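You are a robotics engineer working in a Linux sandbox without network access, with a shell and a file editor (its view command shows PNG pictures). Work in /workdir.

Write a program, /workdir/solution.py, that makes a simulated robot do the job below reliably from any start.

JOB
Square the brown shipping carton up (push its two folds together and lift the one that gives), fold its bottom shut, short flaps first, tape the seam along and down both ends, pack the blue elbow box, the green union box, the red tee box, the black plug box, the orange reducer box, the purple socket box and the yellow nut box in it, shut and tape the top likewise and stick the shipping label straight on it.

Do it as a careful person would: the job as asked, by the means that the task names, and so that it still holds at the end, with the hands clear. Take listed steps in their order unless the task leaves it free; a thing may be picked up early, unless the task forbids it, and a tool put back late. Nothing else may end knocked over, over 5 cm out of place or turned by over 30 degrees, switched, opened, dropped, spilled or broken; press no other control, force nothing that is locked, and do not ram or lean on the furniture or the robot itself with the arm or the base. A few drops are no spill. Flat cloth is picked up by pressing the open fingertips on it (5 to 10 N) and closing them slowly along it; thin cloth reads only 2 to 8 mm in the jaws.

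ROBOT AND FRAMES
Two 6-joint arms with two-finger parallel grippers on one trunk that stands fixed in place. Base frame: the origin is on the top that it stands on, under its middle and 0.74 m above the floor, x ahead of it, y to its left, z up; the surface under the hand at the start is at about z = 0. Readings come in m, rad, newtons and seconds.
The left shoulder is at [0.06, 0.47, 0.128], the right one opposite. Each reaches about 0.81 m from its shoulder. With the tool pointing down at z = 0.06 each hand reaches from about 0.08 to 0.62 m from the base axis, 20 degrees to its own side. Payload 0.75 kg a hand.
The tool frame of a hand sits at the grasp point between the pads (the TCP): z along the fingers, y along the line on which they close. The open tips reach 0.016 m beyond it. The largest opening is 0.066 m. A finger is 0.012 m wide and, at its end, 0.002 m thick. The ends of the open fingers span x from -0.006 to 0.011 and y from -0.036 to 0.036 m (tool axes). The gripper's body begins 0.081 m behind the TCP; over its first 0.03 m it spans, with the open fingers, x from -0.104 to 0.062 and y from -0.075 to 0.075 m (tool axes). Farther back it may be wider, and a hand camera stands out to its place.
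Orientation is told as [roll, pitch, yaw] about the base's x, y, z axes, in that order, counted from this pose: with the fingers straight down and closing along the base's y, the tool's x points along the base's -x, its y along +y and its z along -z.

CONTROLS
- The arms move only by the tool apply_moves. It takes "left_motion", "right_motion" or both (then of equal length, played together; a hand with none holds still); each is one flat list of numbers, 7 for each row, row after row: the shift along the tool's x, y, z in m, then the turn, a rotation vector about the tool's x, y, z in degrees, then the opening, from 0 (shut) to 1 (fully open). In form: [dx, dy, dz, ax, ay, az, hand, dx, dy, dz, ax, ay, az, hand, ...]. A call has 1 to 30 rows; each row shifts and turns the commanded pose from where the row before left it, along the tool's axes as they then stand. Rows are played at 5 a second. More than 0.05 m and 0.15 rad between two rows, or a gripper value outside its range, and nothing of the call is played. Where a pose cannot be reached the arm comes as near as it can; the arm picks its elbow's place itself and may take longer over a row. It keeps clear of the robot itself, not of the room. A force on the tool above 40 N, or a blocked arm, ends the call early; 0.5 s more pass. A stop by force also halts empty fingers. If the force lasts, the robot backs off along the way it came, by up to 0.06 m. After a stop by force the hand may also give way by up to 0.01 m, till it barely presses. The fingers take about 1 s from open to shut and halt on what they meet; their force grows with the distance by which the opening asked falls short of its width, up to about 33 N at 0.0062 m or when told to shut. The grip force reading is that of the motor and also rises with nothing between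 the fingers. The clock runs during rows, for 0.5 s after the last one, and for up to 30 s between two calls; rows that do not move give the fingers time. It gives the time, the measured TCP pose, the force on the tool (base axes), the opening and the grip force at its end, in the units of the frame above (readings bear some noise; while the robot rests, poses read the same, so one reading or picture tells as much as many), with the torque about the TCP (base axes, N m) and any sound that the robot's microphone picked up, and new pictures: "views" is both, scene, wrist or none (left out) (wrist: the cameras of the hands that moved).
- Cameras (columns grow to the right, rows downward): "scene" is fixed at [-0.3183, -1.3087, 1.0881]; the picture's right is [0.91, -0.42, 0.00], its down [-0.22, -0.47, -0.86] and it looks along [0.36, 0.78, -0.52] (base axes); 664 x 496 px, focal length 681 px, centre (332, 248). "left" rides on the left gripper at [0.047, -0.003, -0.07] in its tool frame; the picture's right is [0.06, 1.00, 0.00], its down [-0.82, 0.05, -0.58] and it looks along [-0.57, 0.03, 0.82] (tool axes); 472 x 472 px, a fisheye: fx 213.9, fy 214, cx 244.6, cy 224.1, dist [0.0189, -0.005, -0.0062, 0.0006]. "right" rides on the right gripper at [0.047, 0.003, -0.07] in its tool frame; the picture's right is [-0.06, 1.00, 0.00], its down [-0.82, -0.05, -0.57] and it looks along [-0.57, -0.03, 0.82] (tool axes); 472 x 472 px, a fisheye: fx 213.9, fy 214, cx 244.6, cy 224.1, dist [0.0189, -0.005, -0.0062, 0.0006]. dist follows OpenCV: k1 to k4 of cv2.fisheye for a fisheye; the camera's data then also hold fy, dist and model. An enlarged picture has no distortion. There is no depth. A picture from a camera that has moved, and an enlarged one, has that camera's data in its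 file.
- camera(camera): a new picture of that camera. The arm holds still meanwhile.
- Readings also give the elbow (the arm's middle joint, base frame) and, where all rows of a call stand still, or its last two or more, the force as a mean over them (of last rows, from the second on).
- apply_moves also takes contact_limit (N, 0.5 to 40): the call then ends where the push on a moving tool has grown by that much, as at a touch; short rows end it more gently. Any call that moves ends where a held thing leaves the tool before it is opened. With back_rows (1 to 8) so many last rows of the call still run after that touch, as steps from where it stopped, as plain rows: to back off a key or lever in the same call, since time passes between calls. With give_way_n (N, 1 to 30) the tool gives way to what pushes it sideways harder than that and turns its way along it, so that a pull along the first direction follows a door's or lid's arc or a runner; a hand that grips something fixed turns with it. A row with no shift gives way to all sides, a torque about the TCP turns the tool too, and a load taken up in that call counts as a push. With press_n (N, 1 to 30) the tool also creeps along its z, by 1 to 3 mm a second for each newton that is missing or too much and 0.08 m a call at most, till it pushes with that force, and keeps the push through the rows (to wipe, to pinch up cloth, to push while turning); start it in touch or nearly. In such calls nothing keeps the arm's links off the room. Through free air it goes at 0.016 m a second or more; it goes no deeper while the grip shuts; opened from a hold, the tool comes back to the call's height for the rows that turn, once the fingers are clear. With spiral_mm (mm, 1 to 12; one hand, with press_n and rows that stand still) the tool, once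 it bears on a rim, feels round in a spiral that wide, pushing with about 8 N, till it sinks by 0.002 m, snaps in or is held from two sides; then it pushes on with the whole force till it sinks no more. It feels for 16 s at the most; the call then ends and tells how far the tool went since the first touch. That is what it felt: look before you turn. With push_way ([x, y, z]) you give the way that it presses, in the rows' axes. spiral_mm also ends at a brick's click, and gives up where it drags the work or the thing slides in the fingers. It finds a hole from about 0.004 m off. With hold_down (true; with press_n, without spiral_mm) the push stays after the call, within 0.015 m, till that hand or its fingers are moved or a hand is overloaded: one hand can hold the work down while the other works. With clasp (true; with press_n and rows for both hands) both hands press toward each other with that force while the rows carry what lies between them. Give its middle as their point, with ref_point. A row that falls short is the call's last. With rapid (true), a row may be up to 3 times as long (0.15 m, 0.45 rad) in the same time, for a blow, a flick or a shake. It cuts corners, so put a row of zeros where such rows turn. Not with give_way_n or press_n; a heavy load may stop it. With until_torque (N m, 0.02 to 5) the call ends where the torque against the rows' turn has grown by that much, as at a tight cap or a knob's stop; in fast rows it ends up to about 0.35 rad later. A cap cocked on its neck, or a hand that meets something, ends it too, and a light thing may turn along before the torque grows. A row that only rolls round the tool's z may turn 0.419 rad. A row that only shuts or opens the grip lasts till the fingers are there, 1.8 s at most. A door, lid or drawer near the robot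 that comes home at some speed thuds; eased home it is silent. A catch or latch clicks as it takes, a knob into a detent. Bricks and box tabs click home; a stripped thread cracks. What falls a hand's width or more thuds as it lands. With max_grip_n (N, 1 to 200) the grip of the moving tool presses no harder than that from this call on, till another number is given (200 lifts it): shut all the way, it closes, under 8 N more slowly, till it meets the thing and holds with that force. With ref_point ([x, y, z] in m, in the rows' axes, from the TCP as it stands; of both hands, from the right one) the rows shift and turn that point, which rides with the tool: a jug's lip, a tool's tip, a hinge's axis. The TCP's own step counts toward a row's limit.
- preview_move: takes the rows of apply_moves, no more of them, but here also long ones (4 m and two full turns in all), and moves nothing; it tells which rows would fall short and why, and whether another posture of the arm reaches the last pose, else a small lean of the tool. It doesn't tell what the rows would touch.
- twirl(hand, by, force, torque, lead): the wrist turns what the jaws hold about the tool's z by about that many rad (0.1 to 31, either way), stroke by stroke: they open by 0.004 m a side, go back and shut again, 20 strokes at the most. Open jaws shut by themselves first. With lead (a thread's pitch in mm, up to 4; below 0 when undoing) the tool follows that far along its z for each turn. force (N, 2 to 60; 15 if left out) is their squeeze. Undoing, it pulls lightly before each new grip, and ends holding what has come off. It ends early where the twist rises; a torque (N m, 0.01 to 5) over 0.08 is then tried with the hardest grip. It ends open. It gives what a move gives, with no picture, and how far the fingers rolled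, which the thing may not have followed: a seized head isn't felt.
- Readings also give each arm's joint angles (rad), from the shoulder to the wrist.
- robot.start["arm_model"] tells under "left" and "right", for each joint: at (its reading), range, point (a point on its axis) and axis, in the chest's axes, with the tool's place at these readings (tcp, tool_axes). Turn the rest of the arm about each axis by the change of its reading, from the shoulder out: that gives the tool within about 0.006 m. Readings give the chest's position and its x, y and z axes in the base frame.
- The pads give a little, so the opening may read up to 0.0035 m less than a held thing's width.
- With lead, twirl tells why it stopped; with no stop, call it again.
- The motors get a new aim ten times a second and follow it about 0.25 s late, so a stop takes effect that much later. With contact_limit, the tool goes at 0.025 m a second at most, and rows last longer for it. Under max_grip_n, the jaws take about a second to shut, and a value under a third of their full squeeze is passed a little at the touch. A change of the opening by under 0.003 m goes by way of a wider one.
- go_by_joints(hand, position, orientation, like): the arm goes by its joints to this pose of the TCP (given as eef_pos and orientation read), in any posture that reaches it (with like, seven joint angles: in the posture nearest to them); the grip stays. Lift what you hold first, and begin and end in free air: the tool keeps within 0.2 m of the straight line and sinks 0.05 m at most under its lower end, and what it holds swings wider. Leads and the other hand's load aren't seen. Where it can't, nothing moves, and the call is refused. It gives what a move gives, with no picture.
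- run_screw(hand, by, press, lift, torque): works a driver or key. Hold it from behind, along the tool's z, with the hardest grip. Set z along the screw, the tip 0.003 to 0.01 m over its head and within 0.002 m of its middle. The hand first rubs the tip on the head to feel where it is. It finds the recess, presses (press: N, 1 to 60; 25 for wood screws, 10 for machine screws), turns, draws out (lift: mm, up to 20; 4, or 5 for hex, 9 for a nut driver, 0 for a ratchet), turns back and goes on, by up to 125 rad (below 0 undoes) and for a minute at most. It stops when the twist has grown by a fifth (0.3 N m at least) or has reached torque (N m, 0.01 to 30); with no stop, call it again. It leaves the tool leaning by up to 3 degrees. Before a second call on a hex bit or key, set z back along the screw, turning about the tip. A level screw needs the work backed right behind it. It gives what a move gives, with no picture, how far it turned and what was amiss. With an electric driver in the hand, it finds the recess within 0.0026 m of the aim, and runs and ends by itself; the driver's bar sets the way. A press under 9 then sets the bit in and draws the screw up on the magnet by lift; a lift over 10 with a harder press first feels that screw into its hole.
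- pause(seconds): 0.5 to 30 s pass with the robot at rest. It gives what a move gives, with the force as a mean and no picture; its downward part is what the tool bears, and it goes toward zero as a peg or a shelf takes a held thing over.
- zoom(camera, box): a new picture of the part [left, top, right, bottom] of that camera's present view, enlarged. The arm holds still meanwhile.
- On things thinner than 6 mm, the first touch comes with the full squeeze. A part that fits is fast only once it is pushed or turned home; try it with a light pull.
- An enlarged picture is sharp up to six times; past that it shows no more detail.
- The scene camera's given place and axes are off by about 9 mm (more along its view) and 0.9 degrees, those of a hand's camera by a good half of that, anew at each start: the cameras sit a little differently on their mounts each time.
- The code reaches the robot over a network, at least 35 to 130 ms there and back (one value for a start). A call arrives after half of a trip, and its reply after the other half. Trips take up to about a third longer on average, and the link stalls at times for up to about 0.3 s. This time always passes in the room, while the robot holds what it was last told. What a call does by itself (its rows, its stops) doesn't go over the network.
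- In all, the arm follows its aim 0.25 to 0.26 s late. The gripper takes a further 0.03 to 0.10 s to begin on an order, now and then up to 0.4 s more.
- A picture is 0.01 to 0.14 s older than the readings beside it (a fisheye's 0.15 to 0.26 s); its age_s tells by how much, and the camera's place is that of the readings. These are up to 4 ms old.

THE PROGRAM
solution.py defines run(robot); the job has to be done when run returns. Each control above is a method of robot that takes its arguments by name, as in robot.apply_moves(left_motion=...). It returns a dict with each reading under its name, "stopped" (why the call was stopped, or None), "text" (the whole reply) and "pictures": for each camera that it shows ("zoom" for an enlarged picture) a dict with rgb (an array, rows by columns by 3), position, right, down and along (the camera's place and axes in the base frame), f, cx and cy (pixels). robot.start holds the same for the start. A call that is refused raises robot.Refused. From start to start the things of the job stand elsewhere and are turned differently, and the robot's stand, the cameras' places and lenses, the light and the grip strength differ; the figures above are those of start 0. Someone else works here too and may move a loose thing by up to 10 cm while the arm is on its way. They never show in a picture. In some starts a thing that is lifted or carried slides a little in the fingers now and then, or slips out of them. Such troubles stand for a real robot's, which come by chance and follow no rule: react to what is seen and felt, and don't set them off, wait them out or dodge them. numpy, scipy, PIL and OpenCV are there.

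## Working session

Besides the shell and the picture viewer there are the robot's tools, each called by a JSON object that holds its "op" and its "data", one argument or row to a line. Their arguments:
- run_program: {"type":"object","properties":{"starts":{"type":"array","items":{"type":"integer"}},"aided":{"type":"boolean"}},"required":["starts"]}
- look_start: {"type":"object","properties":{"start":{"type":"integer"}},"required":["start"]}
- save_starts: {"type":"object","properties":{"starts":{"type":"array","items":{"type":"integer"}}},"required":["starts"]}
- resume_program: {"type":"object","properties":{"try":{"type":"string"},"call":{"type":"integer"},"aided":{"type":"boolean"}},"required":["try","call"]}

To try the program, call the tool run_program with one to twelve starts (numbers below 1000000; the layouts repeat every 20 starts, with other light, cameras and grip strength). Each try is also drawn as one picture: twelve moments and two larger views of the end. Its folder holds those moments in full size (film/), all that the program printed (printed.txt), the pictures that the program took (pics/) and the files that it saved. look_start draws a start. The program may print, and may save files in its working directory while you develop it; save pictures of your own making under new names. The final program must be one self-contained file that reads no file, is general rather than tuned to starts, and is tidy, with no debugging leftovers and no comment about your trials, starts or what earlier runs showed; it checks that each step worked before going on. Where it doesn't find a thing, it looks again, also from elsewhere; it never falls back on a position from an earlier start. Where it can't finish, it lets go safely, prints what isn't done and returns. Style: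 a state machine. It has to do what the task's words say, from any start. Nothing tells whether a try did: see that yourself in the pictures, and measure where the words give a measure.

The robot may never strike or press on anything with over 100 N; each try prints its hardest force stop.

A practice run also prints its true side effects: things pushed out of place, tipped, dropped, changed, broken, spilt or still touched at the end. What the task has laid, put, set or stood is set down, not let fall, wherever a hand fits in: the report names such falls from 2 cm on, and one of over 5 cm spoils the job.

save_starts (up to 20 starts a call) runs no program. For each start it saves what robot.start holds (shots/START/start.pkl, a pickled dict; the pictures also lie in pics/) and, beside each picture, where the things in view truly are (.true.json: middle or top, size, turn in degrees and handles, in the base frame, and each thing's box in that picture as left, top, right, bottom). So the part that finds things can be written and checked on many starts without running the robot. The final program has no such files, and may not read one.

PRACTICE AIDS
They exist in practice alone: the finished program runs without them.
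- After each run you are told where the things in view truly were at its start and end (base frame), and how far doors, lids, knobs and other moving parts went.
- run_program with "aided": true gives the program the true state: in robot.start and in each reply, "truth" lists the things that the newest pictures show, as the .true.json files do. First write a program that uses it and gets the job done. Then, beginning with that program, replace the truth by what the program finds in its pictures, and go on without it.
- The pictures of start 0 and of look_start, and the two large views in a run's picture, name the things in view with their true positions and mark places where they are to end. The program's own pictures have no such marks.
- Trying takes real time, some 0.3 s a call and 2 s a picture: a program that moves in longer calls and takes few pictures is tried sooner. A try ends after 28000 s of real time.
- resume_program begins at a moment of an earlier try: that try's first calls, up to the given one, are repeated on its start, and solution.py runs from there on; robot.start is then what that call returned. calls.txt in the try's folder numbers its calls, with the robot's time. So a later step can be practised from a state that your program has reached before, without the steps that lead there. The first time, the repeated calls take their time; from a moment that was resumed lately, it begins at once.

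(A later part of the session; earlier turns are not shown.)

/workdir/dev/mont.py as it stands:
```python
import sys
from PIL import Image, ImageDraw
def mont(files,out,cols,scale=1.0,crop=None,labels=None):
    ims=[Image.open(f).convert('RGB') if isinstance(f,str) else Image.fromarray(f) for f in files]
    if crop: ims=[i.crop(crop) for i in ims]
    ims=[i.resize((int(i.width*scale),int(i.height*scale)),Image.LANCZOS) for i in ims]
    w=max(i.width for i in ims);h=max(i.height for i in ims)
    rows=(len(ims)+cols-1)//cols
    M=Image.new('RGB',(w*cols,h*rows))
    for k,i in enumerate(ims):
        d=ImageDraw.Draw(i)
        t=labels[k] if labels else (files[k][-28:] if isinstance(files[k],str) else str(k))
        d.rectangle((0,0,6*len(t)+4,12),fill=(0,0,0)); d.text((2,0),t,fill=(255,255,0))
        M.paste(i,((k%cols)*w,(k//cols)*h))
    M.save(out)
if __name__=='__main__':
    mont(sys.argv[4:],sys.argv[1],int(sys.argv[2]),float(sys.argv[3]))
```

```bash
cd /workdir; cat src/k_squaring.py; grep -E "flat place|=====" runs/094_start73/log.txt | head -24 | cut -c1-120;  grep -E "flat place|=====" runs/094_start77/log.txt | head -18 | cut -c1-120
```

```text
# ---------------------------------------------------------------- squaring the carton up

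FLAT_LENGTH, FLAT_DEPTH = LENGTH + WIDTH, 2 * ON_FLAPS
STILL_FLAT, HALF_OPEN, RAISED, OVERFOLD, SQUARE_ENOUGH = 8, 42, 80, 55, 75
POP_FORCE, WRIST_YIELD, SLIDING_LAG = 23.0, 0.45, 0.008


def placed(points, place):
    """Points of the carton's frame, for a place (x, y, azimuth in degrees)."""
    return points @ turn(2, place[2] * DEG).T + [place[0], place[1], 0]


def place_of(state):
    return np.array([state[0], state[1], state[3] / DEG])


def tipped(flat, angle):
    """The state of the flat carton with its right fold lifted, but not opened."""
    state = flat.copy()
    state[[2, 5]] += FLAT_LENGTH / 2 * np.sin(angle * DEG), -angle * DEG
    return state


def standing_carton(place, upright, long=0, short=0, skew=np.pi / 2):
    """The state of the carton on its shut bottom, or else bottom up on its straight top flaps."""
    return np.r_[place[:2], ON_BOTTOM if upright else ON_FLAPS, place[2] * DEG, 0, 0, skew,
                 np.array([long, short] * 2 + [90 * upright] * 4) * DEG]


def carton_noise(shift=0.0, yaw=0.0, skew=0.0, upper=(0, 0, 0, 0), tilt=0.0, lift=0.0):
    return np.r_[shift, shift, lift, np.array([yaw, tilt, tilt, skew, *upper]) * DEG]


class Squaring(Carrying):
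    def obstacles(self):
        return self.belief.solids([n for n in ("feeder", "leaflet", "gun") if n in self.belief
                                   and n not in self.belief.holder]) + FIXTURES

    def work_plots(self):
        return [plot(np.r_[self.goal_place[:2], 0], (self.goal_place[2] + turned) * DEG, 0.36, 0.2) for turned in (0, 45, 90, 135)]

    def flat_plots(self, place):
        """The bench that is needed for sliding the flat carton to a place and for the left hand beside it."""
        start = place_of(self.belief["carton"])
        stops = [start + t * (place - start) for t in (0.25, 0.6, 1)]
        plots = [plot(np.r_[stop[:2], 0], stop[2] * DEG, FLAT_LENGTH + 0.012, FLAT_DEPTH + 0.012) for stop in stops]
        return plots + [plot(placed(-(FLAT_LENGTH / 2 + 0.06) * X, place), place[2] * DEG, 0.13, 0.05)]

    def flat_place(self):
        """Where the flat carton is best opened: near where it lies, with room for both hands at its folds."""
        belief, obstacles = self.belief, self.obstacles()
        start, outline = place_of(belief["carton"]), rim(FLAT_LENGTH, FLAT_DEPTH, 0.008)
        boxes = np.array([belief.pose(name)[0] for name in BOXES])
        now = gaps_to(placed(outline, start), obstacles).min()
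        ranked = []
        for place in [start, *map(np.array, itertools.product((0.27, 0.3, 0.33), np.arange(0, 0.25, 0.02), range(-110, -69, 10)))]:
            gaps = [gaps_to(placed(outline, start + t * (place - start)), obstacles).min() for t in (0.2, 0.5, 1)]
            beside = gaps_to(placed(np.array([[FLAT_LENGTH / 2 + 0.08, 0, 0.05]]), place), obstacles)[0]
            if min(gaps) > min(now, 0.008) - 0.002 and gaps[2] > 0.012 and beside > 0.03:
                moved = norm((place - start) / [0.2, 0.2, 50])
                ranked.append((moved + 0.5 * (moved > 0) + 0.25 * (gaps_to(boxes, self.flat_plots(place)) < 0.03).sum(), place))
        best = None
        for cost, place in sorted(ranked, key=lambda r: r[0])[:120]:
            if best is not None and cost > best[0]:
                break
            flat = lying_carton(place, place[2] * DEG, FOLDED_FLAT)
            opened = lying_carton(placed(-WIDTH / 2 * X, place), place[2] * DEG, 85 * DEG)
            score = self.score(lambda h, *v: self.squaring(h, *v, flat), self.FLIPS, ("carton", *BOXES))
            if score < 0:
                continue
            cost += 2.5 * (max(0, 0.75 - score) + np.clip(0.6 - self.ease_of_standing_up(opened), 0, 0.5))
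            if best is None or cost < best[0]:
                best = cost, place
        if best is None:
            raise Trouble("there is no room to open the carton")
        return best[1]

    def sliding(self, hand, lean, roll, goal):
        start = place_of(self.belief["carton"])

        def at(t, z):
            place = start + t * (goal - start)
            R = turn(2, place[2] * DEG) @ turn(1, -lean * SIDE[hand] * DEG) @ turn(2, roll * DEG) @ FINGERS_DOWN
            return tip_pose(placed(np.array([-0.105 * SIDE[hand], 0, z]), place), R, 0.03)

        top, beyond = 2 * CARD + 0.001, 1 + SLIDING_LAG / max(0.005, norm((goal - start) * [1, 1, 0.105 * DEG]))
        return {"hover": [at(0, 0.08)], "down": [at(0, 0.03), at(0, top)],
                "slide": [at(t, top) for t in (0.5, beyond, 1)], "leave": [at(1, 0.08)]}

    def slide_flat(self, goal):
        """Drag the flat carton with both hands' fingertips pressed on it."""
        arms = self.arms
        variants = [(abs(lean - 15) / 100, lean, roll, goal) for lean in (15, 0, 25) for roll in (0, 180, 90, -90)]
        script = self.prepare("carton", self.sliding, dict.fromkeys(HANDS, variants))
        script.run("down")
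        self.bear_down(HANDS, 0.0035)
        sunk = {h: arms.pose(h).p[2] - script.stages[h]["down"][-1].p[2] for h in HANDS}
        state = self.belief["carton"]
        way = norm(goal[:2] - state[:2])
        self.belief.loosen("carton", carton_noise(0.005 + 0.1 * way, 3))
        state[[0, 1, 3]] = goal * [1, 1, DEG]
        arms.follow(step=0.01, **{h: [shifted(pose, sunk[h] * Z) for pose in script.stages[h]["slide"]] for h in HANDS})
        script.run("leave", step=0.025)
        self.inspect("carton")

    def make_room(self):
        """Carry boxes aside and slide the flat carton to where both of its folds can be reached."""
        for slides_left in (3, 2, 1, 0):
            goal = self.flat_place()
            self.clear_boxes(self.flat_plots(goal) + self.work_plots())
            if not slides_left or norm((place_of(self.belief["carton"]) - goal) / [0.01, 0.008, 4]) < 1:
                return
            self.slide_flat(goal)

    FLIPS = dict.fromkeys(HANDS, [(0, False), (0, True)])

    def squaring(self, hand, flip, state=None, bench=0.0):
        """The left fingertips stand as a stop at one fold; the right ones push the other fold and lift it."""
        state = self.belief["carton"] if state is None else state
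        u = heading(state[3] / DEG)
        left_fold = state[:3] * FLAT - (LENGTH + WIDTH * np.cos(state[SKEW])) / 2 * u + bench * Z
        pivot = left_fold + (LENGTH - 0.007) * u
        R = rolled(frame(heading(state[3] / DEG + 90 - 90 * SIDE[hand], 55), -u), flip)

        def at(origin, along, z):
            return tip_pose(origin + along * u + z * Z, R, 0.0)

        def arc(radius, angles):
            return [at(pivot, radius * np.cos(a * DEG), radius * np.sin(a * DEG)) for a in angles]

        if hand == "left":
            over = arc(LENGTH + 0.001, 180 - np.linspace(0, OVERFOLD, 9))
            return {"hover": [at(left_fold, -0.012, 0.07)], "down": [at(left_fold, -0.008, 0.02), at(left_fold, -0.008, 0.0)],
                    "over": over[1:-1], "farther": over[-1:], "back": over[-2::-1], "leave": [at(left_fold, -0.035, 0.07), at(left_fold, -0.03, 0.15)]}
        fold, skew = pivot + WIDTH * np.cos(state[SKEW]) * u, state[SKEW] / DEG
        lifting = arc(0.143, np.linspace(max(30, skew - 12), RAISED, 5))
        on_edge, on_wall = lifting[-1], arc(0.128, [RAISED])[0]
        hover, *down = at(fold, 0.025, 0.07), at(fold, 0.025, 0.02), at(fold, 0.025, 0.0)
        if skew > HALF_OPEN:
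            hover, down = shifted(lifting[0], 0.06 * u + 0.04 * Z), [shifted(lifting[0], 0.02 * u)]
        return {"hover": [hover], "down": down, "pop": [at(fold, -0.012, 0.013), at(fold, -0.018, 0.053)][:2 * (skew < STILL_FLAT)],
                "raise": lifting, "prop": [shifted(on_wall, 0.05 * u), on_wall], "over": [], "farther": [], "back": [],
                "away": [shifted(on_edge, 0.015 * Z), shifted(on_edge, 0.05 * u + 0.015 * Z)],
                "leave": [shifted(on_edge, 0.06 * u + 0.04 * Z)]}

    def expect_lying(self, left_fold, skew, doubt):
        """The carton lies on its front wall, opened to about this angle."""
        belief = self.belief
        yaw = belief["carton"][3]

        def state(angle):
            return lying_carton(left_fold + (LENGTH + WIDTH * np.cos(angle * DEG)) / 2 * heading(yaw / DEG), yaw, angle * DEG)

        belief.set("carton", state(skew), np.r_[carton_noise(0.004, 2, 0.5, [0.5] * 4, 0.3, 0.001), np.full(4, 0.01)])
        belief.stretch("carton", (state(skew + doubt) - state(skew - doubt)) / 2)
        self.eyes.doubts = [state(angle) for angle in (2, 25, 50, RAISED)]
        return state

    def pop(self, left_fold):
        """Feel for the right fold, push it toward the left one and lift it, at one height after another."""
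        arms, u = self.arms, heading(self.belief["carton"][3] / DEG)
        origin = arms.pose("right").p + arms.held_back("right")[2] * Z

        def move(*places):
            arms.follow(step=0.005, right=[Pose(origin - along * u + z * Z) for along, z in places])
            return arms.held_back("right")

        free = move((0.004, 0.011), (0.008, 0.008)) @ u
        for touch in np.arange(0.012, 0.042, 0.004):
            yielded = move((touch, 0.008)) @ u - free
            if yielded > 0.003:
                break
        touch -= yielded
        for height in (0.0085, 0.0102, 0.0068, 0.005):
            move((touch - 0.012, height + 0.003), (touch - 0.012, height), (touch, height))
            push, rise, more = 0.008, 0.005, 0.0
            for _ in range(3):
                push, rise = push + more, rise + WRIST_YIELD * more
                sunk = -move((touch + push, height + rise))[2]
                more = min(0.026 - push, (POP_FORCE - arms.reply["right_contact_force"] @ u) / 1000)
                if more < 0.002:
                    break
                rise = sunk
            move(*((touch + push + on, height + rise + up) for on, up in ((0.001, 0.012), (0.003, 0.028), (0.006, 0.04))))
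            lying = self.expect_lying(left_fold, 18, 5)
            self.glance("carton", ["right"], guesses=[lying(9), tipped(lying(2), 3), tipped(lying(2), 6)])
            if self.belief["carton"][SKEW] > STILL_FLAT * DEG:
                return
            move((touch + 0.003, height + 0.01), (touch - 0.006, height + 0.002))
            self.expect_lying(left_fold, 2, 1)
        raise Trouble("the fold did not give")

    def square(self):
        """Push the folds together, lift the one that gives, and bend the walls past square so that they stay."""
        arms, belief = self.arms, self.belief
        script = self.prepare("carton", self.squaring, self.FLIPS)
        script.run("down")
        self.bear_down(HANDS if belief["carton"][SKEW] < HALF_OPEN * DEG else ["left"], 0.002)
        level = {h: (arms.pose(h).p + arms.pose(h).R @ TIP_AT + arms.held_back(h))[2] for h in HANDS}
        left_fold = (arms.pose("left").p + arms.pose("left").R @ TIP_AT) * FLAT
        if belief["carton"][SKEW] < STILL_FLAT * DEG:
            script = self.script(lambda h, flip: self.squaring(h, flip, bench=level[h]), script.variants)
            self.pop(left_fold)
        self.expect_lying(left_fold, RAISED, 10)
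        for hold in (0.5, 30, 30, 30):
            script.run("prop" if hold > 1 else "raise", step=0.01)
            script.run("over")
            if norm(arms.held_back("left")) < 0.015:
                script.run("farther", step=0.005, must=False)
            arms.pause(hold)
            script.run("back", "away")
            if hold > 1:
                lying = self.expect_lying(left_fold, RAISED, 6)
                match = self.glance("carton", HANDS, guesses=[lying(65)])
                if match.confirms("carton") and belief["carton"][SKEW] > 81 * DEG:
                    break
        script.run("leave", step=0.025)
        lying = self.expect_lying(left_fold, RAISED, 6)
        self.inspect("carton", guesses=[lying(angle) for angle in (2, 30, 50, 65)])
        if belief["carton"][SKEW] < SQUARE_ENOUGH * DEG:
            raise Trouble("the carton did not stay square")

    PINCHES = {"left": [(abs(slant - 45) / 60, flip, slant) for flip in (False, True) for slant in (45, 55, 35, 65, 72)]}

    def standing_up(self, hand, flip, slant, state=None):
        """Pinch the uppermost of the near flaps and swing the carton up onto its far flaps."""
        state = self.belief["carton"] if state is None else state
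        goal, skew = self.goal_place, state[SKEW]
        grip = np.array([WIDTH / 2 * np.cos(skew) - 0.025, WIDTH / 2 * np.sin(skew) + CARD / 2, LONG_HINGE + 0.044])
        foot = np.array([0, -state[2], -ON_FLAPS])
        first = state[:3] + attitude(state) @ foot
        last = placed(foot * FLAT, goal)

        def at(t, lift, opening, back=0.0):
            R = turn(2, state[3] + t * wrap(goal[2] * DEG - state[3])) @ turn(0, (1 - t) * np.pi / 2)
            dip = 8 * DEG * max(0, 1 - 3 * t)
            fingers = np.array([np.cos(slant * DEG), -np.sin(dip), -np.sin(slant * DEG)])
            tool_R = R @ rolled(frame(fingers, Y), flip)
            return Pose(first + t * (last - first) + lift * Z + R @ (grip - foot) - back * tool_R[:, 2], tool_R, opening)

        return {"hover": [at(0, 0, 0.05, 0.085)], "in": [at(0, 0, 0.05)],
                "swing": [at(t, 0.02, 0.0) for t in np.arange(1, 10) / 9], "down": [at(1, -0.001, 0.0)],
                "open": [at(1, 0, 0.045)] * 2, "leave": [at(1, 0.03, 0.045, 0.07)]}

    def ease_of_standing_up(self, state):
        return self.score(lambda hand, *variant: self.standing_up(hand, *variant, state), self.PINCHES, ("carton", *BOXES))

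    def stand_up(self):
        arms, belief = self.arms, self.belief
        self.rest("right")
        script = self.prepare("carton", self.standing_up, self.PINCHES, ignore=[("carton", i) for i in range(12)])
        script.run("in", step=0.02, slack=0.008)
        arms.grip(left=0.0)
        if not 0.001 < arms.width("left") < 0.007:
            arms.grip(left=0.05)
            raise Trouble("the flap was missed")
        lying = belief["carton"].copy()
        standing = standing_carton(self.goal_place, False, skew=lying[SKEW])
        belief.set("carton", standing, np.r_[carton_noise(0.008, 5, 4, [2] * 4, 0.3, 0.001), np.full(4, 0.02)])
        self.eyes.doubts = [lying]
        script.run("swing", step=0.02)
        script.run("down", "open", "leave", step=0.015)
        self.inspect("carton")
        if abs(belief["carton"][4]) > 10 * DEG:
            raise Trouble("the carton does not stand")


#0 t0 ===== survey cpu 0 pics 0 real 0
#49 t110 ===== make_room cpu 7 pics 19 real 190
#49 t110    flat place [  0.339   0.036 -90.609] [  0.33   0.06 -80.  ]
#111 t181    flat place [  0.327   0.054 -82.839] [  0.33   0.06 -80.  ]
#128 t198    flat place [  0.325   0.055 -82.75 ] [  0.33   0.06 -80.  ]
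#144 t215    flat place [  0.325   0.057 -82.647] [  0.33   0.06 -80.  ]
#144 t215 ===== square cpu 15 pics 56 real 437
#144 t215 ===== recover cpu 15 pics 56 real 437
#144 t215 ===== make_room cpu 15 pics 56 real 437
#148 t217    flat place [  0.324   0.056 -82.704] [  0.33   0.06 -80.  ]
#163 t233    flat place [  0.325   0.058 -82.497] [  0.33   0.06 -80.  ]
#163 t233 ===== square cpu 18 pics 65 real 477
#203 t330 ===== stand_up cpu 22 pics 76 real 649
#219 t358 ===== fold cpu 22 pics 81 real 700
#232 t379 ===== fold cpu 23 pics 87 real 743
#247 t404 ===== fold cpu 24 pics 93 real 786
#266 t429 ===== fold cpu 25 pics 99 real 836
#280 t471 ===== fold cpu 26 pics 105 real 907
#280 t471 ===== take_gun cpu 26 pics 105 real 907
#295 t499 ===== tape cpu 27 pics 109 real 950
#302 t515 ===== recover cpu 27 pics 112 real 983
#303 t517 ===== return_gun cpu 27 pics 112 real 986
#316 t546 ===== fold cpu 29 pics 118 real 1037
#316 t546 ===== take_gun cpu 29 pics 118 real 1037
#0 t0 ===== survey cpu 0 pics 0 real 0
#49 t112 ===== make_room cpu 6 pics 19 real 193
#49 t112    flat place [  0.335   0.018 -91.019] [   0.27    0.08 -100.  ]
#89 t164    flat place [  0.281   0.072 -96.945] [   0.27    0.08 -100.  ]
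#103 t180    flat place [  0.277   0.075 -97.529] [   0.27    0.08 -100.  ]
#117 t196    flat place [  0.279   0.075 -96.859] [   0.27    0.08 -100.  ]
#117 t196 ===== square cpu 14 pics 47 real 381
#117 t196 ===== recover cpu 14 pics 47 real 381
#117 t196 ===== make_room cpu 14 pics 47 real 381
#121 t198    flat place [  0.279   0.076 -96.899] [   0.27    0.08 -100.  ]
#135 t216    flat place [  0.275   0.077 -98.661] [   0.27    0.08 -100.  ]
#135 t216 ===== square cpu 17 pics 56 real 427
#173 t318 ===== stand_up cpu 22 pics 67 real 602
#189 t346 ===== fold cpu 22 pics 72 real 645
#205 t370 ===== fold cpu 23 pics 78 real 695
#225 t398 ===== fold cpu 24 pics 84 real 750
#239 t440 ===== fold cpu 25 pics 90 real 828
#239 t440 ===== take_gun cpu 25 pics 90 real 828
```

```bash
cd /workdir; sed -n '/^class Room/,/^class Arms/p' src/f_arms.py; sed -n '/def rate/,/def play/p' src/f_arms.py
```

```text
class Room:
    """What one arm has to keep clear of."""

    def __init__(self, arms, hand, ignore=(), touch=(), other=True):
        """Things, or (thing, part) pairs, can be ignored; those to touch concern all but the fingers and their load."""
        belief, self.hand = arms.belief, hand
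        self.opening = max(arms.opening[hand], arms.width(hand))
        self.carried, self.base = arms.carried(hand), belief.base(hand)
        solids, self.touched = ARM_BASE[hand] + ARM_BASE[OTHER[hand]] + POLE + arms.keep_out, []
        for name in belief.things():
            if name not in belief.holder and name not in ignore:
                own = [solid for i, solid in enumerate(belief.solids([name])) if (name, i) not in ignore]
                self.touched += range(len(solids), len(solids) + len(own)) if name in touch else []
                solids = solids + own
        self.halves = np.array([solid.half for solid, _, _ in solids])
        self.axes = np.hstack([R for _, R, _ in solids])
        self.origins = np.concatenate([p @ R for _, R, p in solids])
        self.walls, self.guard, self.has_gun = arms.walls, arms.guard, belief.held_by(hand) == "gun"
        self.other = arms.balls(OTHER[hand])[None] if other else None

    def balls(self, q, opening=None):
        balls = arm_balls(self.hand, q, self.opening if opening is None else opening, self.carried)
        balls[..., :3] = balls[..., :3] @ self.base[0].T + self.base[1]
        return balls

    def guard_gaps(self, balls):
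        """The robot will not bring a hand into a cylinder round its own shoulder."""
        balls = balls[:, UPPER_BALLS:LOAD.start]
        away = balls[..., :3] - SHOULDER[self.hand]
        outside = np.stack([np.linalg.norm(away[..., :2], axis=2) - self.guard, away[..., 2]], axis=2)
        return (distance_outside(outside) - balls[..., 3]).min(axis=1)

    def gaps(self, q, opening=None, on_bench=False):
        """The least free space round the arm in each of an array of true postures."""
        balls = self.balls(q, opening)
        centres, radii = balls[..., :3], balls[..., 3]
        outside = np.abs(centres @ self.axes - self.origins).reshape(*radii.shape, -1, 3) - self.halves
        gaps = distance_outside(outside) - radii[..., None]
        gaps[:, :UPPER_BALLS, :len(ARM_BASE[self.hand])] = 1
        gaps[:, :, :2 * len(ARM_BASE[self.hand]) + len(POLE)] -= 0.008
        gaps[:, FINGERS, self.touched] = gaps[:, LOAD, self.touched] = 1
        above = centres[..., 2] - radii
        if on_bench:
            above[:, FINGERS] = above[:, LOAD] = 1
        least = [gaps.min(axis=(1, 2)), above.min(axis=1),
                 ((self.walls - centres[..., :2]).min(axis=2) - radii).min(axis=1),
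                 ball_gaps(balls[:, :ARM_BALLS - 2], balls[:, ARM_BALLS:]), self.guard_gaps(balls)]
        if self.has_gun and not on_bench:
            flatness = np.abs(unit(centres[:, -1] - centres[:, -2])[:, 2])
            least.append(0.022 + 0.15 * (GUN_FLATNESS - flatness))
        if self.other is not None:
            least.append(ball_gaps(balls, self.other))
        return np.min(least, axis=0)

    def route(self, start, goal, rng):
        """Corners of a clear path in joint space (a two-sided random tree, then shortened), or None."""
        end_gaps = self.gaps(np.array([start, goal]))

        def clear(a, b):
            q = joint_leg(a, b, 0.07)
            needed = np.minimum.reduce([np.full(len(q), 0.022)] + [
                gap - 0.002 + 0.03 * np.abs(q - end).max(axis=1) for end, gap in zip((start, goal), end_gaps)])
            return all((self.gaps(q[k::3]) >= needed[k::3]).all() for k in range(min(3, len(q))))

        def branch(tree, k):
            return (branch(tree, tree[k][1]) if k else []) + [tree[k][0]]

        def nearest(tree, q):
            return int(np.argmin([np.abs(node - q).sum() for node, _ in tree]))

        if clear(start, goal):
            return [start, goal]
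        trees = [[(start, 0)], [(goal, 0)]]
        for k in range(700):
            tree, far = trees[k % 2], trees[1 - k % 2]
            aim = start + (goal - start) * rng.random() + rng.normal(size=6) * [0.5, 0.4, 0.4, 0.7, 0.7, 0.9] * (0.6 + k / 250)
            parent = nearest(tree, aim)
            stride = aim - tree[parent][0]
            q = tree[parent][0] + stride * min(1, rng.choice([0.25, 0.6, 1.5]) / np.abs(stride).max())
            if joint_margin(q) < 0.08 or q[2] < 0.35 or abs(q[4]) < 0.2 or not clear(tree[parent][0], q):
                continue
            tree.append((q, parent))
            joint = nearest(far, q)
            if clear(q, far[joint][0]):
                path = branch(tree, len(tree) - 1) + branch(far, joint)[::-1]
                return self.shorten(path[::-1] if k % 2 else path, clear)
        return None

    @staticmethod
    def shorten(path, clear):
        short, i = [path[0]], 0
        while i < len(path) - 1:
            i = next(j for j in range(len(path) - 1, i, -1) if j == i + 1 or clear(path[i], path[j]))
            short.append(path[i])
        for _ in range(2):
            for i in range(1, len(short) - 1):
                q = (2 * short[i] + short[i - 1] + short[i + 1]) / 4
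                if abs(q[4]) > 0.2 and clear(short[i - 1], q) and clear(q, short[i + 1]):
                    short[i] = q
        return short


Choice = collections.namedtuple("Choice", "score start postures openings option")


class Arms:
    def rate(self, hand, options, room, count, least=0.001):
        """So many of the best usable ways to play one of the options (cost, poses, ...), the best first."""
        hopes, choices, here = [], [], self.posture(hand)
        for option in options:
            cost, poses = option[:2]
            for path in self.postures_for(hand, Pose(np.array([pose.p for pose in poses]), np.array([pose.R for pose in poses]))):
                margin = min(self.limit_margin(hand, path), np.abs(path[:, 4]).min() - 0.06)
                if margin > 0.03 and np.abs(np.diff(path, axis=0)).max(initial=0) < 1.6:
                    failed = sum(ramp(np.abs(path - q).max(axis=1).min(), 0.6, 0.15) for h, q in self.shunned if h == hand)
                    hopes.append((min(margin / 0.2, 1), cost + 0.01 * np.abs(path[0] - here).sum() + 0.2 * failed, path, option))
        for ease, cost, path, option in sorted(hopes, key=lambda hope: hope[1] - hope[0]):
            if len(choices) >= count and choices[count - 1].score >= ease - cost:
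                break
            openings = np.array([pose.opening or 0.0 for pose in option[1]])
            if self.belief.held_by(hand):
                openings = np.maximum(openings, self.width(hand))
            gap = room.gaps(path, openings, on_bench=True).min()
            if gap > least:
                choices.append(Choice(min(ease, gap / 0.02) - cost, path[0], path, openings, option))
                choices.sort(key=lambda choice: -choice.score)
        return choices[:count]

    def choose(self, options, ignore=(), touch=(), other=True):
        """The best choice for each hand that has options; two hands' poses are paired off and must stay apart."""
        def rank(pair):
            scores = [choice.score for choice, _ in pair]
            return min(scores) + 0.3 * max(scores)

        alone, choices, solid = len(options) == 1, {}, slice(LOAD.start if "label" in self.belief.holder else None)
        for h in sorted(options, reverse=True):
            room = Room(self, h, ignore, touch, other=other and alone)
            choices[h] = [(choice, room.balls(choice.postures, choice.openings)[:, solid])
                          for choice in self.rate(h, options[h], room, 1 if alone else 10)]
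            if not choices[h]:
                raise NoWay(f"the {h} arm has no way to do this")
            if alone:
                return {h: choices[h][0][0]}
        best = -np.inf, None
        for pair in sorted(itertools.product(*(choices[h] for h in HANDS)), key=rank, reverse=True):
            gap = ball_gaps(*(balls for _, balls in pair)).min() if rank(pair) + 0.6 > best[0] else 0
            if gap > 0:
                best = max(best, (rank(pair) + 0.6 * min(1, gap / 0.015), pair), key=lambda scored: scored[0])
        if best[1] is None:
            raise NoWay("the arms have no way to do this together")
        return {h: choice for h, (choice, _) in zip(HANDS, best[1])}

    def play(self, plans, **options):
```

```bash
cd /workdir; grep -E "^(28[0-6]) " runs/094_start66/ft.txt; grep -E "^#285" runs/094_start66/log.txt | cut -c1-400; sed -n 1,60p src/b_arm.py; sed -n '/def limit_margin/,/def rate/p' src/f_arms.py; grep -hE "=====.*return_gun" -A3 runs/094_start*/log.txt | grep "go r" | cut -c1-100
```

```text
280 1 0.35 0.585 0.384 1.77 -0.365 2.121 -2.042 -1.0 1.0 1.0 1.0 1.0 -1.0 1.3 0.8 -0.5 0.2 0.06 0.15
285 1 0.35 0.599 0.417 1.82 -0.363 2.004 -2.033 -1.0 -1.0 1.0 1.0 -1.0 -1.0 -5.7 -3.7 -2.1 0.17 0.08 0.13
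286 1 0.35 0.6 0.297 1.747 -0.398 2.183 -2.124 0.32 -1.0 -1.0 -1.0 1.0 -1.0 0.1 -1.2 -12.6 0.32 0.19 0.05
#285 t559     apply_moves STOP stopped in row 7 (right hand): the force on the tool passed its limit at 63 N (the readings are from after the stop); the commanded pose is now the measured one stopped in row 7 (right hand): the force on the tool passed its limit at 63 N (the readings are from after the stop); the commanded pose is now the measured one
#285 t559 TROUBLE follow:1335 < run:1706 < script_run:3613 < put_gun_back:2777 < do_return_gun:3314 :: a move was stopped: stopped in row 7 (right hand): the force on the tool passed its limit at 63 N (the readings are from after the stop); the commanded pose is now the measured one
#285 t559 ===== recover cpu 35 pics 101 real 1048
# ---------------------------------------------------------------- arm model

ELBOW_AT = np.array([0.0596, 0.0, 0.3])
UPPER_ARM, FOREARM, HAND_LENGTH = norm(ELBOW_AT), 0.3, 0.1997
ELBOW_BEND = np.arctan2(ELBOW_AT[0], ELBOW_AT[2])
JOINT_AXES = (2, 1, 1, 2, 1, 2)
JOINT_LOW = np.array([-3.054, -1.815, 0.035, -3.054, -1.832, -3.054])
JOINT_HIGH = np.array([3.054, 1.2217, 3.106, 3.054, 2.199, 3.054])
SHOULDER_TORQUE = 10.95
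SHOULDER = {h: np.array([0.06, 0.47 * SIDE[h], 0.128]) for h in HANDS}
FINGERS_DOWN = np.diag([-1.0, 1.0, -1.0])
FINGERS_LEVEL = frame(X, Y)
HALF_ROLL = np.diag([-1.0, -1.0, 1.0])
TIP = 0.016
FULL_OPENING = 0.066


def links(hand, q):
    """Elbow, wrist, TCP and the frame after each joint, for one posture or an array of them."""
    q = np.asarray(q, float)
    frames = [turn(2, q[..., 0])]
    for j in range(1, 6):
        frames.append(frames[-1] @ turn(JOINT_AXES[j], q[..., j]))
    elbow = SHOULDER[hand] + frames[1] @ ELBOW_AT
    wrist = elbow + FOREARM * frames[2][..., 2]
    return elbow, wrist, wrist + HAND_LENGTH * frames[5][..., 2], frames


def forward(hand, q):
    _, _, tcp, frames = links(hand, q)
    return tcp, frames[5]


def postures(hand, p, R):
    """The two postures (wrist bent either way) that give a TCP pose, or each of an array of poses; none if out of reach."""
    x, y, z = (p - HAND_LENGTH * R[..., 2] - SHOULDER[hand]).T
    out = np.hypot(x, y)
    dist = np.hypot(out, z)
    if not 0.08 < dist.min() <= dist.max() < UPPER_ARM + FOREARM:
        return []
    bend = np.arccos((dist ** 2 - UPPER_ARM ** 2 - FOREARM ** 2) / (2 * UPPER_ARM * FOREARM))
    lift = np.arctan2(out, z) - ELBOW_BEND - np.arctan2(FOREARM * np.sin(bend), UPPER_ARM + FOREARM * np.cos(bend))
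    arm = [np.arctan2(y, x), lift, bend + ELBOW_BEND]
    M = (turn(1, -lift - arm[2]) @ turn(2, -arm[0]) @ R).T
    a, b, c = np.arctan2(M[2, 1], M[2, 0]), np.arccos(np.clip(M[2, 2], -1, 1)), np.arctan2(M[1, 2], -M[0, 2])
    return [np.array(arm + [a, b, c]).T, np.array(arm + [wrap(a + np.pi), -b, wrap(c + np.pi)]).T]


def inverse(hand, p, R, near):
    return min(postures(hand, p, R), key=lambda q: np.abs(q - near).sum(), default=None)


def joint_margin(q):
    return np.minimum(q - JOINT_LOW, JOINT_HIGH - q).min(axis=-1)


def gravity_torques(hand, q, load=0.0):
    elbow, wrist, tcp, frames = links(hand, q)
    R, shoulder = frames[5], SHOULDER[hand]
    masses = [(0.8, (shoulder + elbow) / 2, 1), (0.7, (elbow + wrist) / 2, 2),
    def limit_margin(self, hand, q):
        """Room to the joints' limits, to a stretched elbow and, with the gun, to what the shoulder can lift."""
        q = np.atleast_2d(q) - self.belief[hand][OFFSET]
        margins = [joint_margin(q).min(), q[:, 2].min() - 0.3]
        if self.belief.held_by(hand) == "gun":
            margins.append(0.2 * (SHOULDER_TORQUE - gravity_torques(hand, q, MASS["gun"])[:, 1].max()))
        return min(margins)

    def rate(self, hand, options, room, count, least=0.001):
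#572 t1062   go r 0.04 [18, 0, -90, 0] q[-0.5  0.3  2.   0.5  1.9  2.1]
#293 t544   go r 0.54 [8, 0, -90, 0.5] q[-0.3  0.3  2.   0.5  1.9  2.1]
#583 t1060   go r 0.49 [13, 0, -90, 0] q[-0.4  0.3  2.   0.5  1.9  2.1]
#276 t534   go r -0.11 [-13, 0, 90, 0] q[ 0.6  0.4  1.8 -0.4  2.1 -2.1]
#288 t560   go r -0.26 [-8, 0, -90, 1] q[-0.3  0.1  2.2 -2.3 -1.7 -0.7]
#612 t1150   go r -0.21 [-8, 0, -90, 0.5] q[-0.3  0.1  2.3 -2.3 -1.6 -0.8]
#244 t463   go r -0.03 [-13, 0, 90, 0] q[ 0.5  0.4  1.7 -0.4  2.1 -2.2]
#284 t543   go r 0.00 [-13, 0, 90, 0] q[ 0.5  0.4  1.7 -0.4  2.1 -2.2]
#338 t660   go r 0.11 [18, 0, -90, 0] q[-0.2  0.4  1.8  0.6  1.9  2.2]
#268 t525   go r 0.27 [-13, -60, -30, 0] q[-0.3  0.1  1.9  1.4  1.6 -2.5]
#579 t1040   go r 0.28 [-13, -60, -30, 0] q[-0.3  0.1  1.9  1.3  1.5 -2.5]
#269 t490   go r 0.24 [-13, 0, 90, 0] q[ 0.6  0.3  1.9 -0.5  2.  -2.2]
#252 t502   go r 0.65 [8, 0, -90, 0] q[-0.4  0.5  1.6  0.7  2.   2.3]
#535 t1004   go r 0.65 [8, 0, -90, 0] q[-0.4  0.5  1.6  0.7  1.9  2.3]
#310 t584   go r 0.07 [18, 0, -90, 0] q[-0.2  0.3  2.   0.4  1.9  2.1]
#377 t732   go r 0.27 [18, 0, -90, 0] q[-0.3  0.2  2.1  0.5  1.9  2.1]
#671 t1190   go r 0.24 [18, 0, -90, 0] q[-0.3  0.2  2.1  0.5  1.9  2.1]
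#976 t1720   go r 0.10 [18, 0, -90, 0] q[-0.2  0.3  2.1  0.4  1.9  2.1]
#1041 t1848   go r 0.08 [18, 0, -90, 0] q[-0.2  0.2  2.1  0.5  1.9  2.1]
#1109 t1989   go r 0.02 [18, 0, -90, 0] q[-0.2  0.3  2.   0.4  1.9  2.1]
#357 t631   go r 0.12 [-13, -60, -30, 0] q[ 0.   0.2  1.8  1.4  1.4 -2.4]
#693 t1180   go r 0.11 [-18, -60, -30, 0] q[ 0.   0.2  1.8  1.5  1.4 -2.5]
#295 t537   go r 0.28 [18, 0, -90, 0.5] q[-0.4  0.2  2.1  0.6  1.8  2.1]
#377 t724   go r 0.26 [18, 0, -90, 0] q[-0.4  0.2  2.1  0.6  1.8  2.1]
#649 t1192   go r 0.21 [18, 0, -90, 0.5] q[-0.4  0.1  2.1  0.6  1.8  2.2]
#716 t1327   go r 0.00 [18, 0, -90, 0] q[-0.3  0.3  2.   0.5  1.9  2.1]
#284 t529   go r 0.27 [18, 0, -90, 0] q[-0.3  0.3  1.9  0.5  1.9  2.1]
#593 t1070   go r 0.22 [18, 0, -90, 0] q[-0.3  0.3  1.9  0.5  1.9  2.1]
```

```bash
cd /workdir; L=runs/094_start66/looks; python3 dev/mont.py tmp/m1.png 3 0.9 $L/276_r.jpg $L/284_r.jpg $L/284_s.jpg $L/288_r.jpg $L/288_s.jpg $L/300_s.jpg
```

```text
(no output)
```

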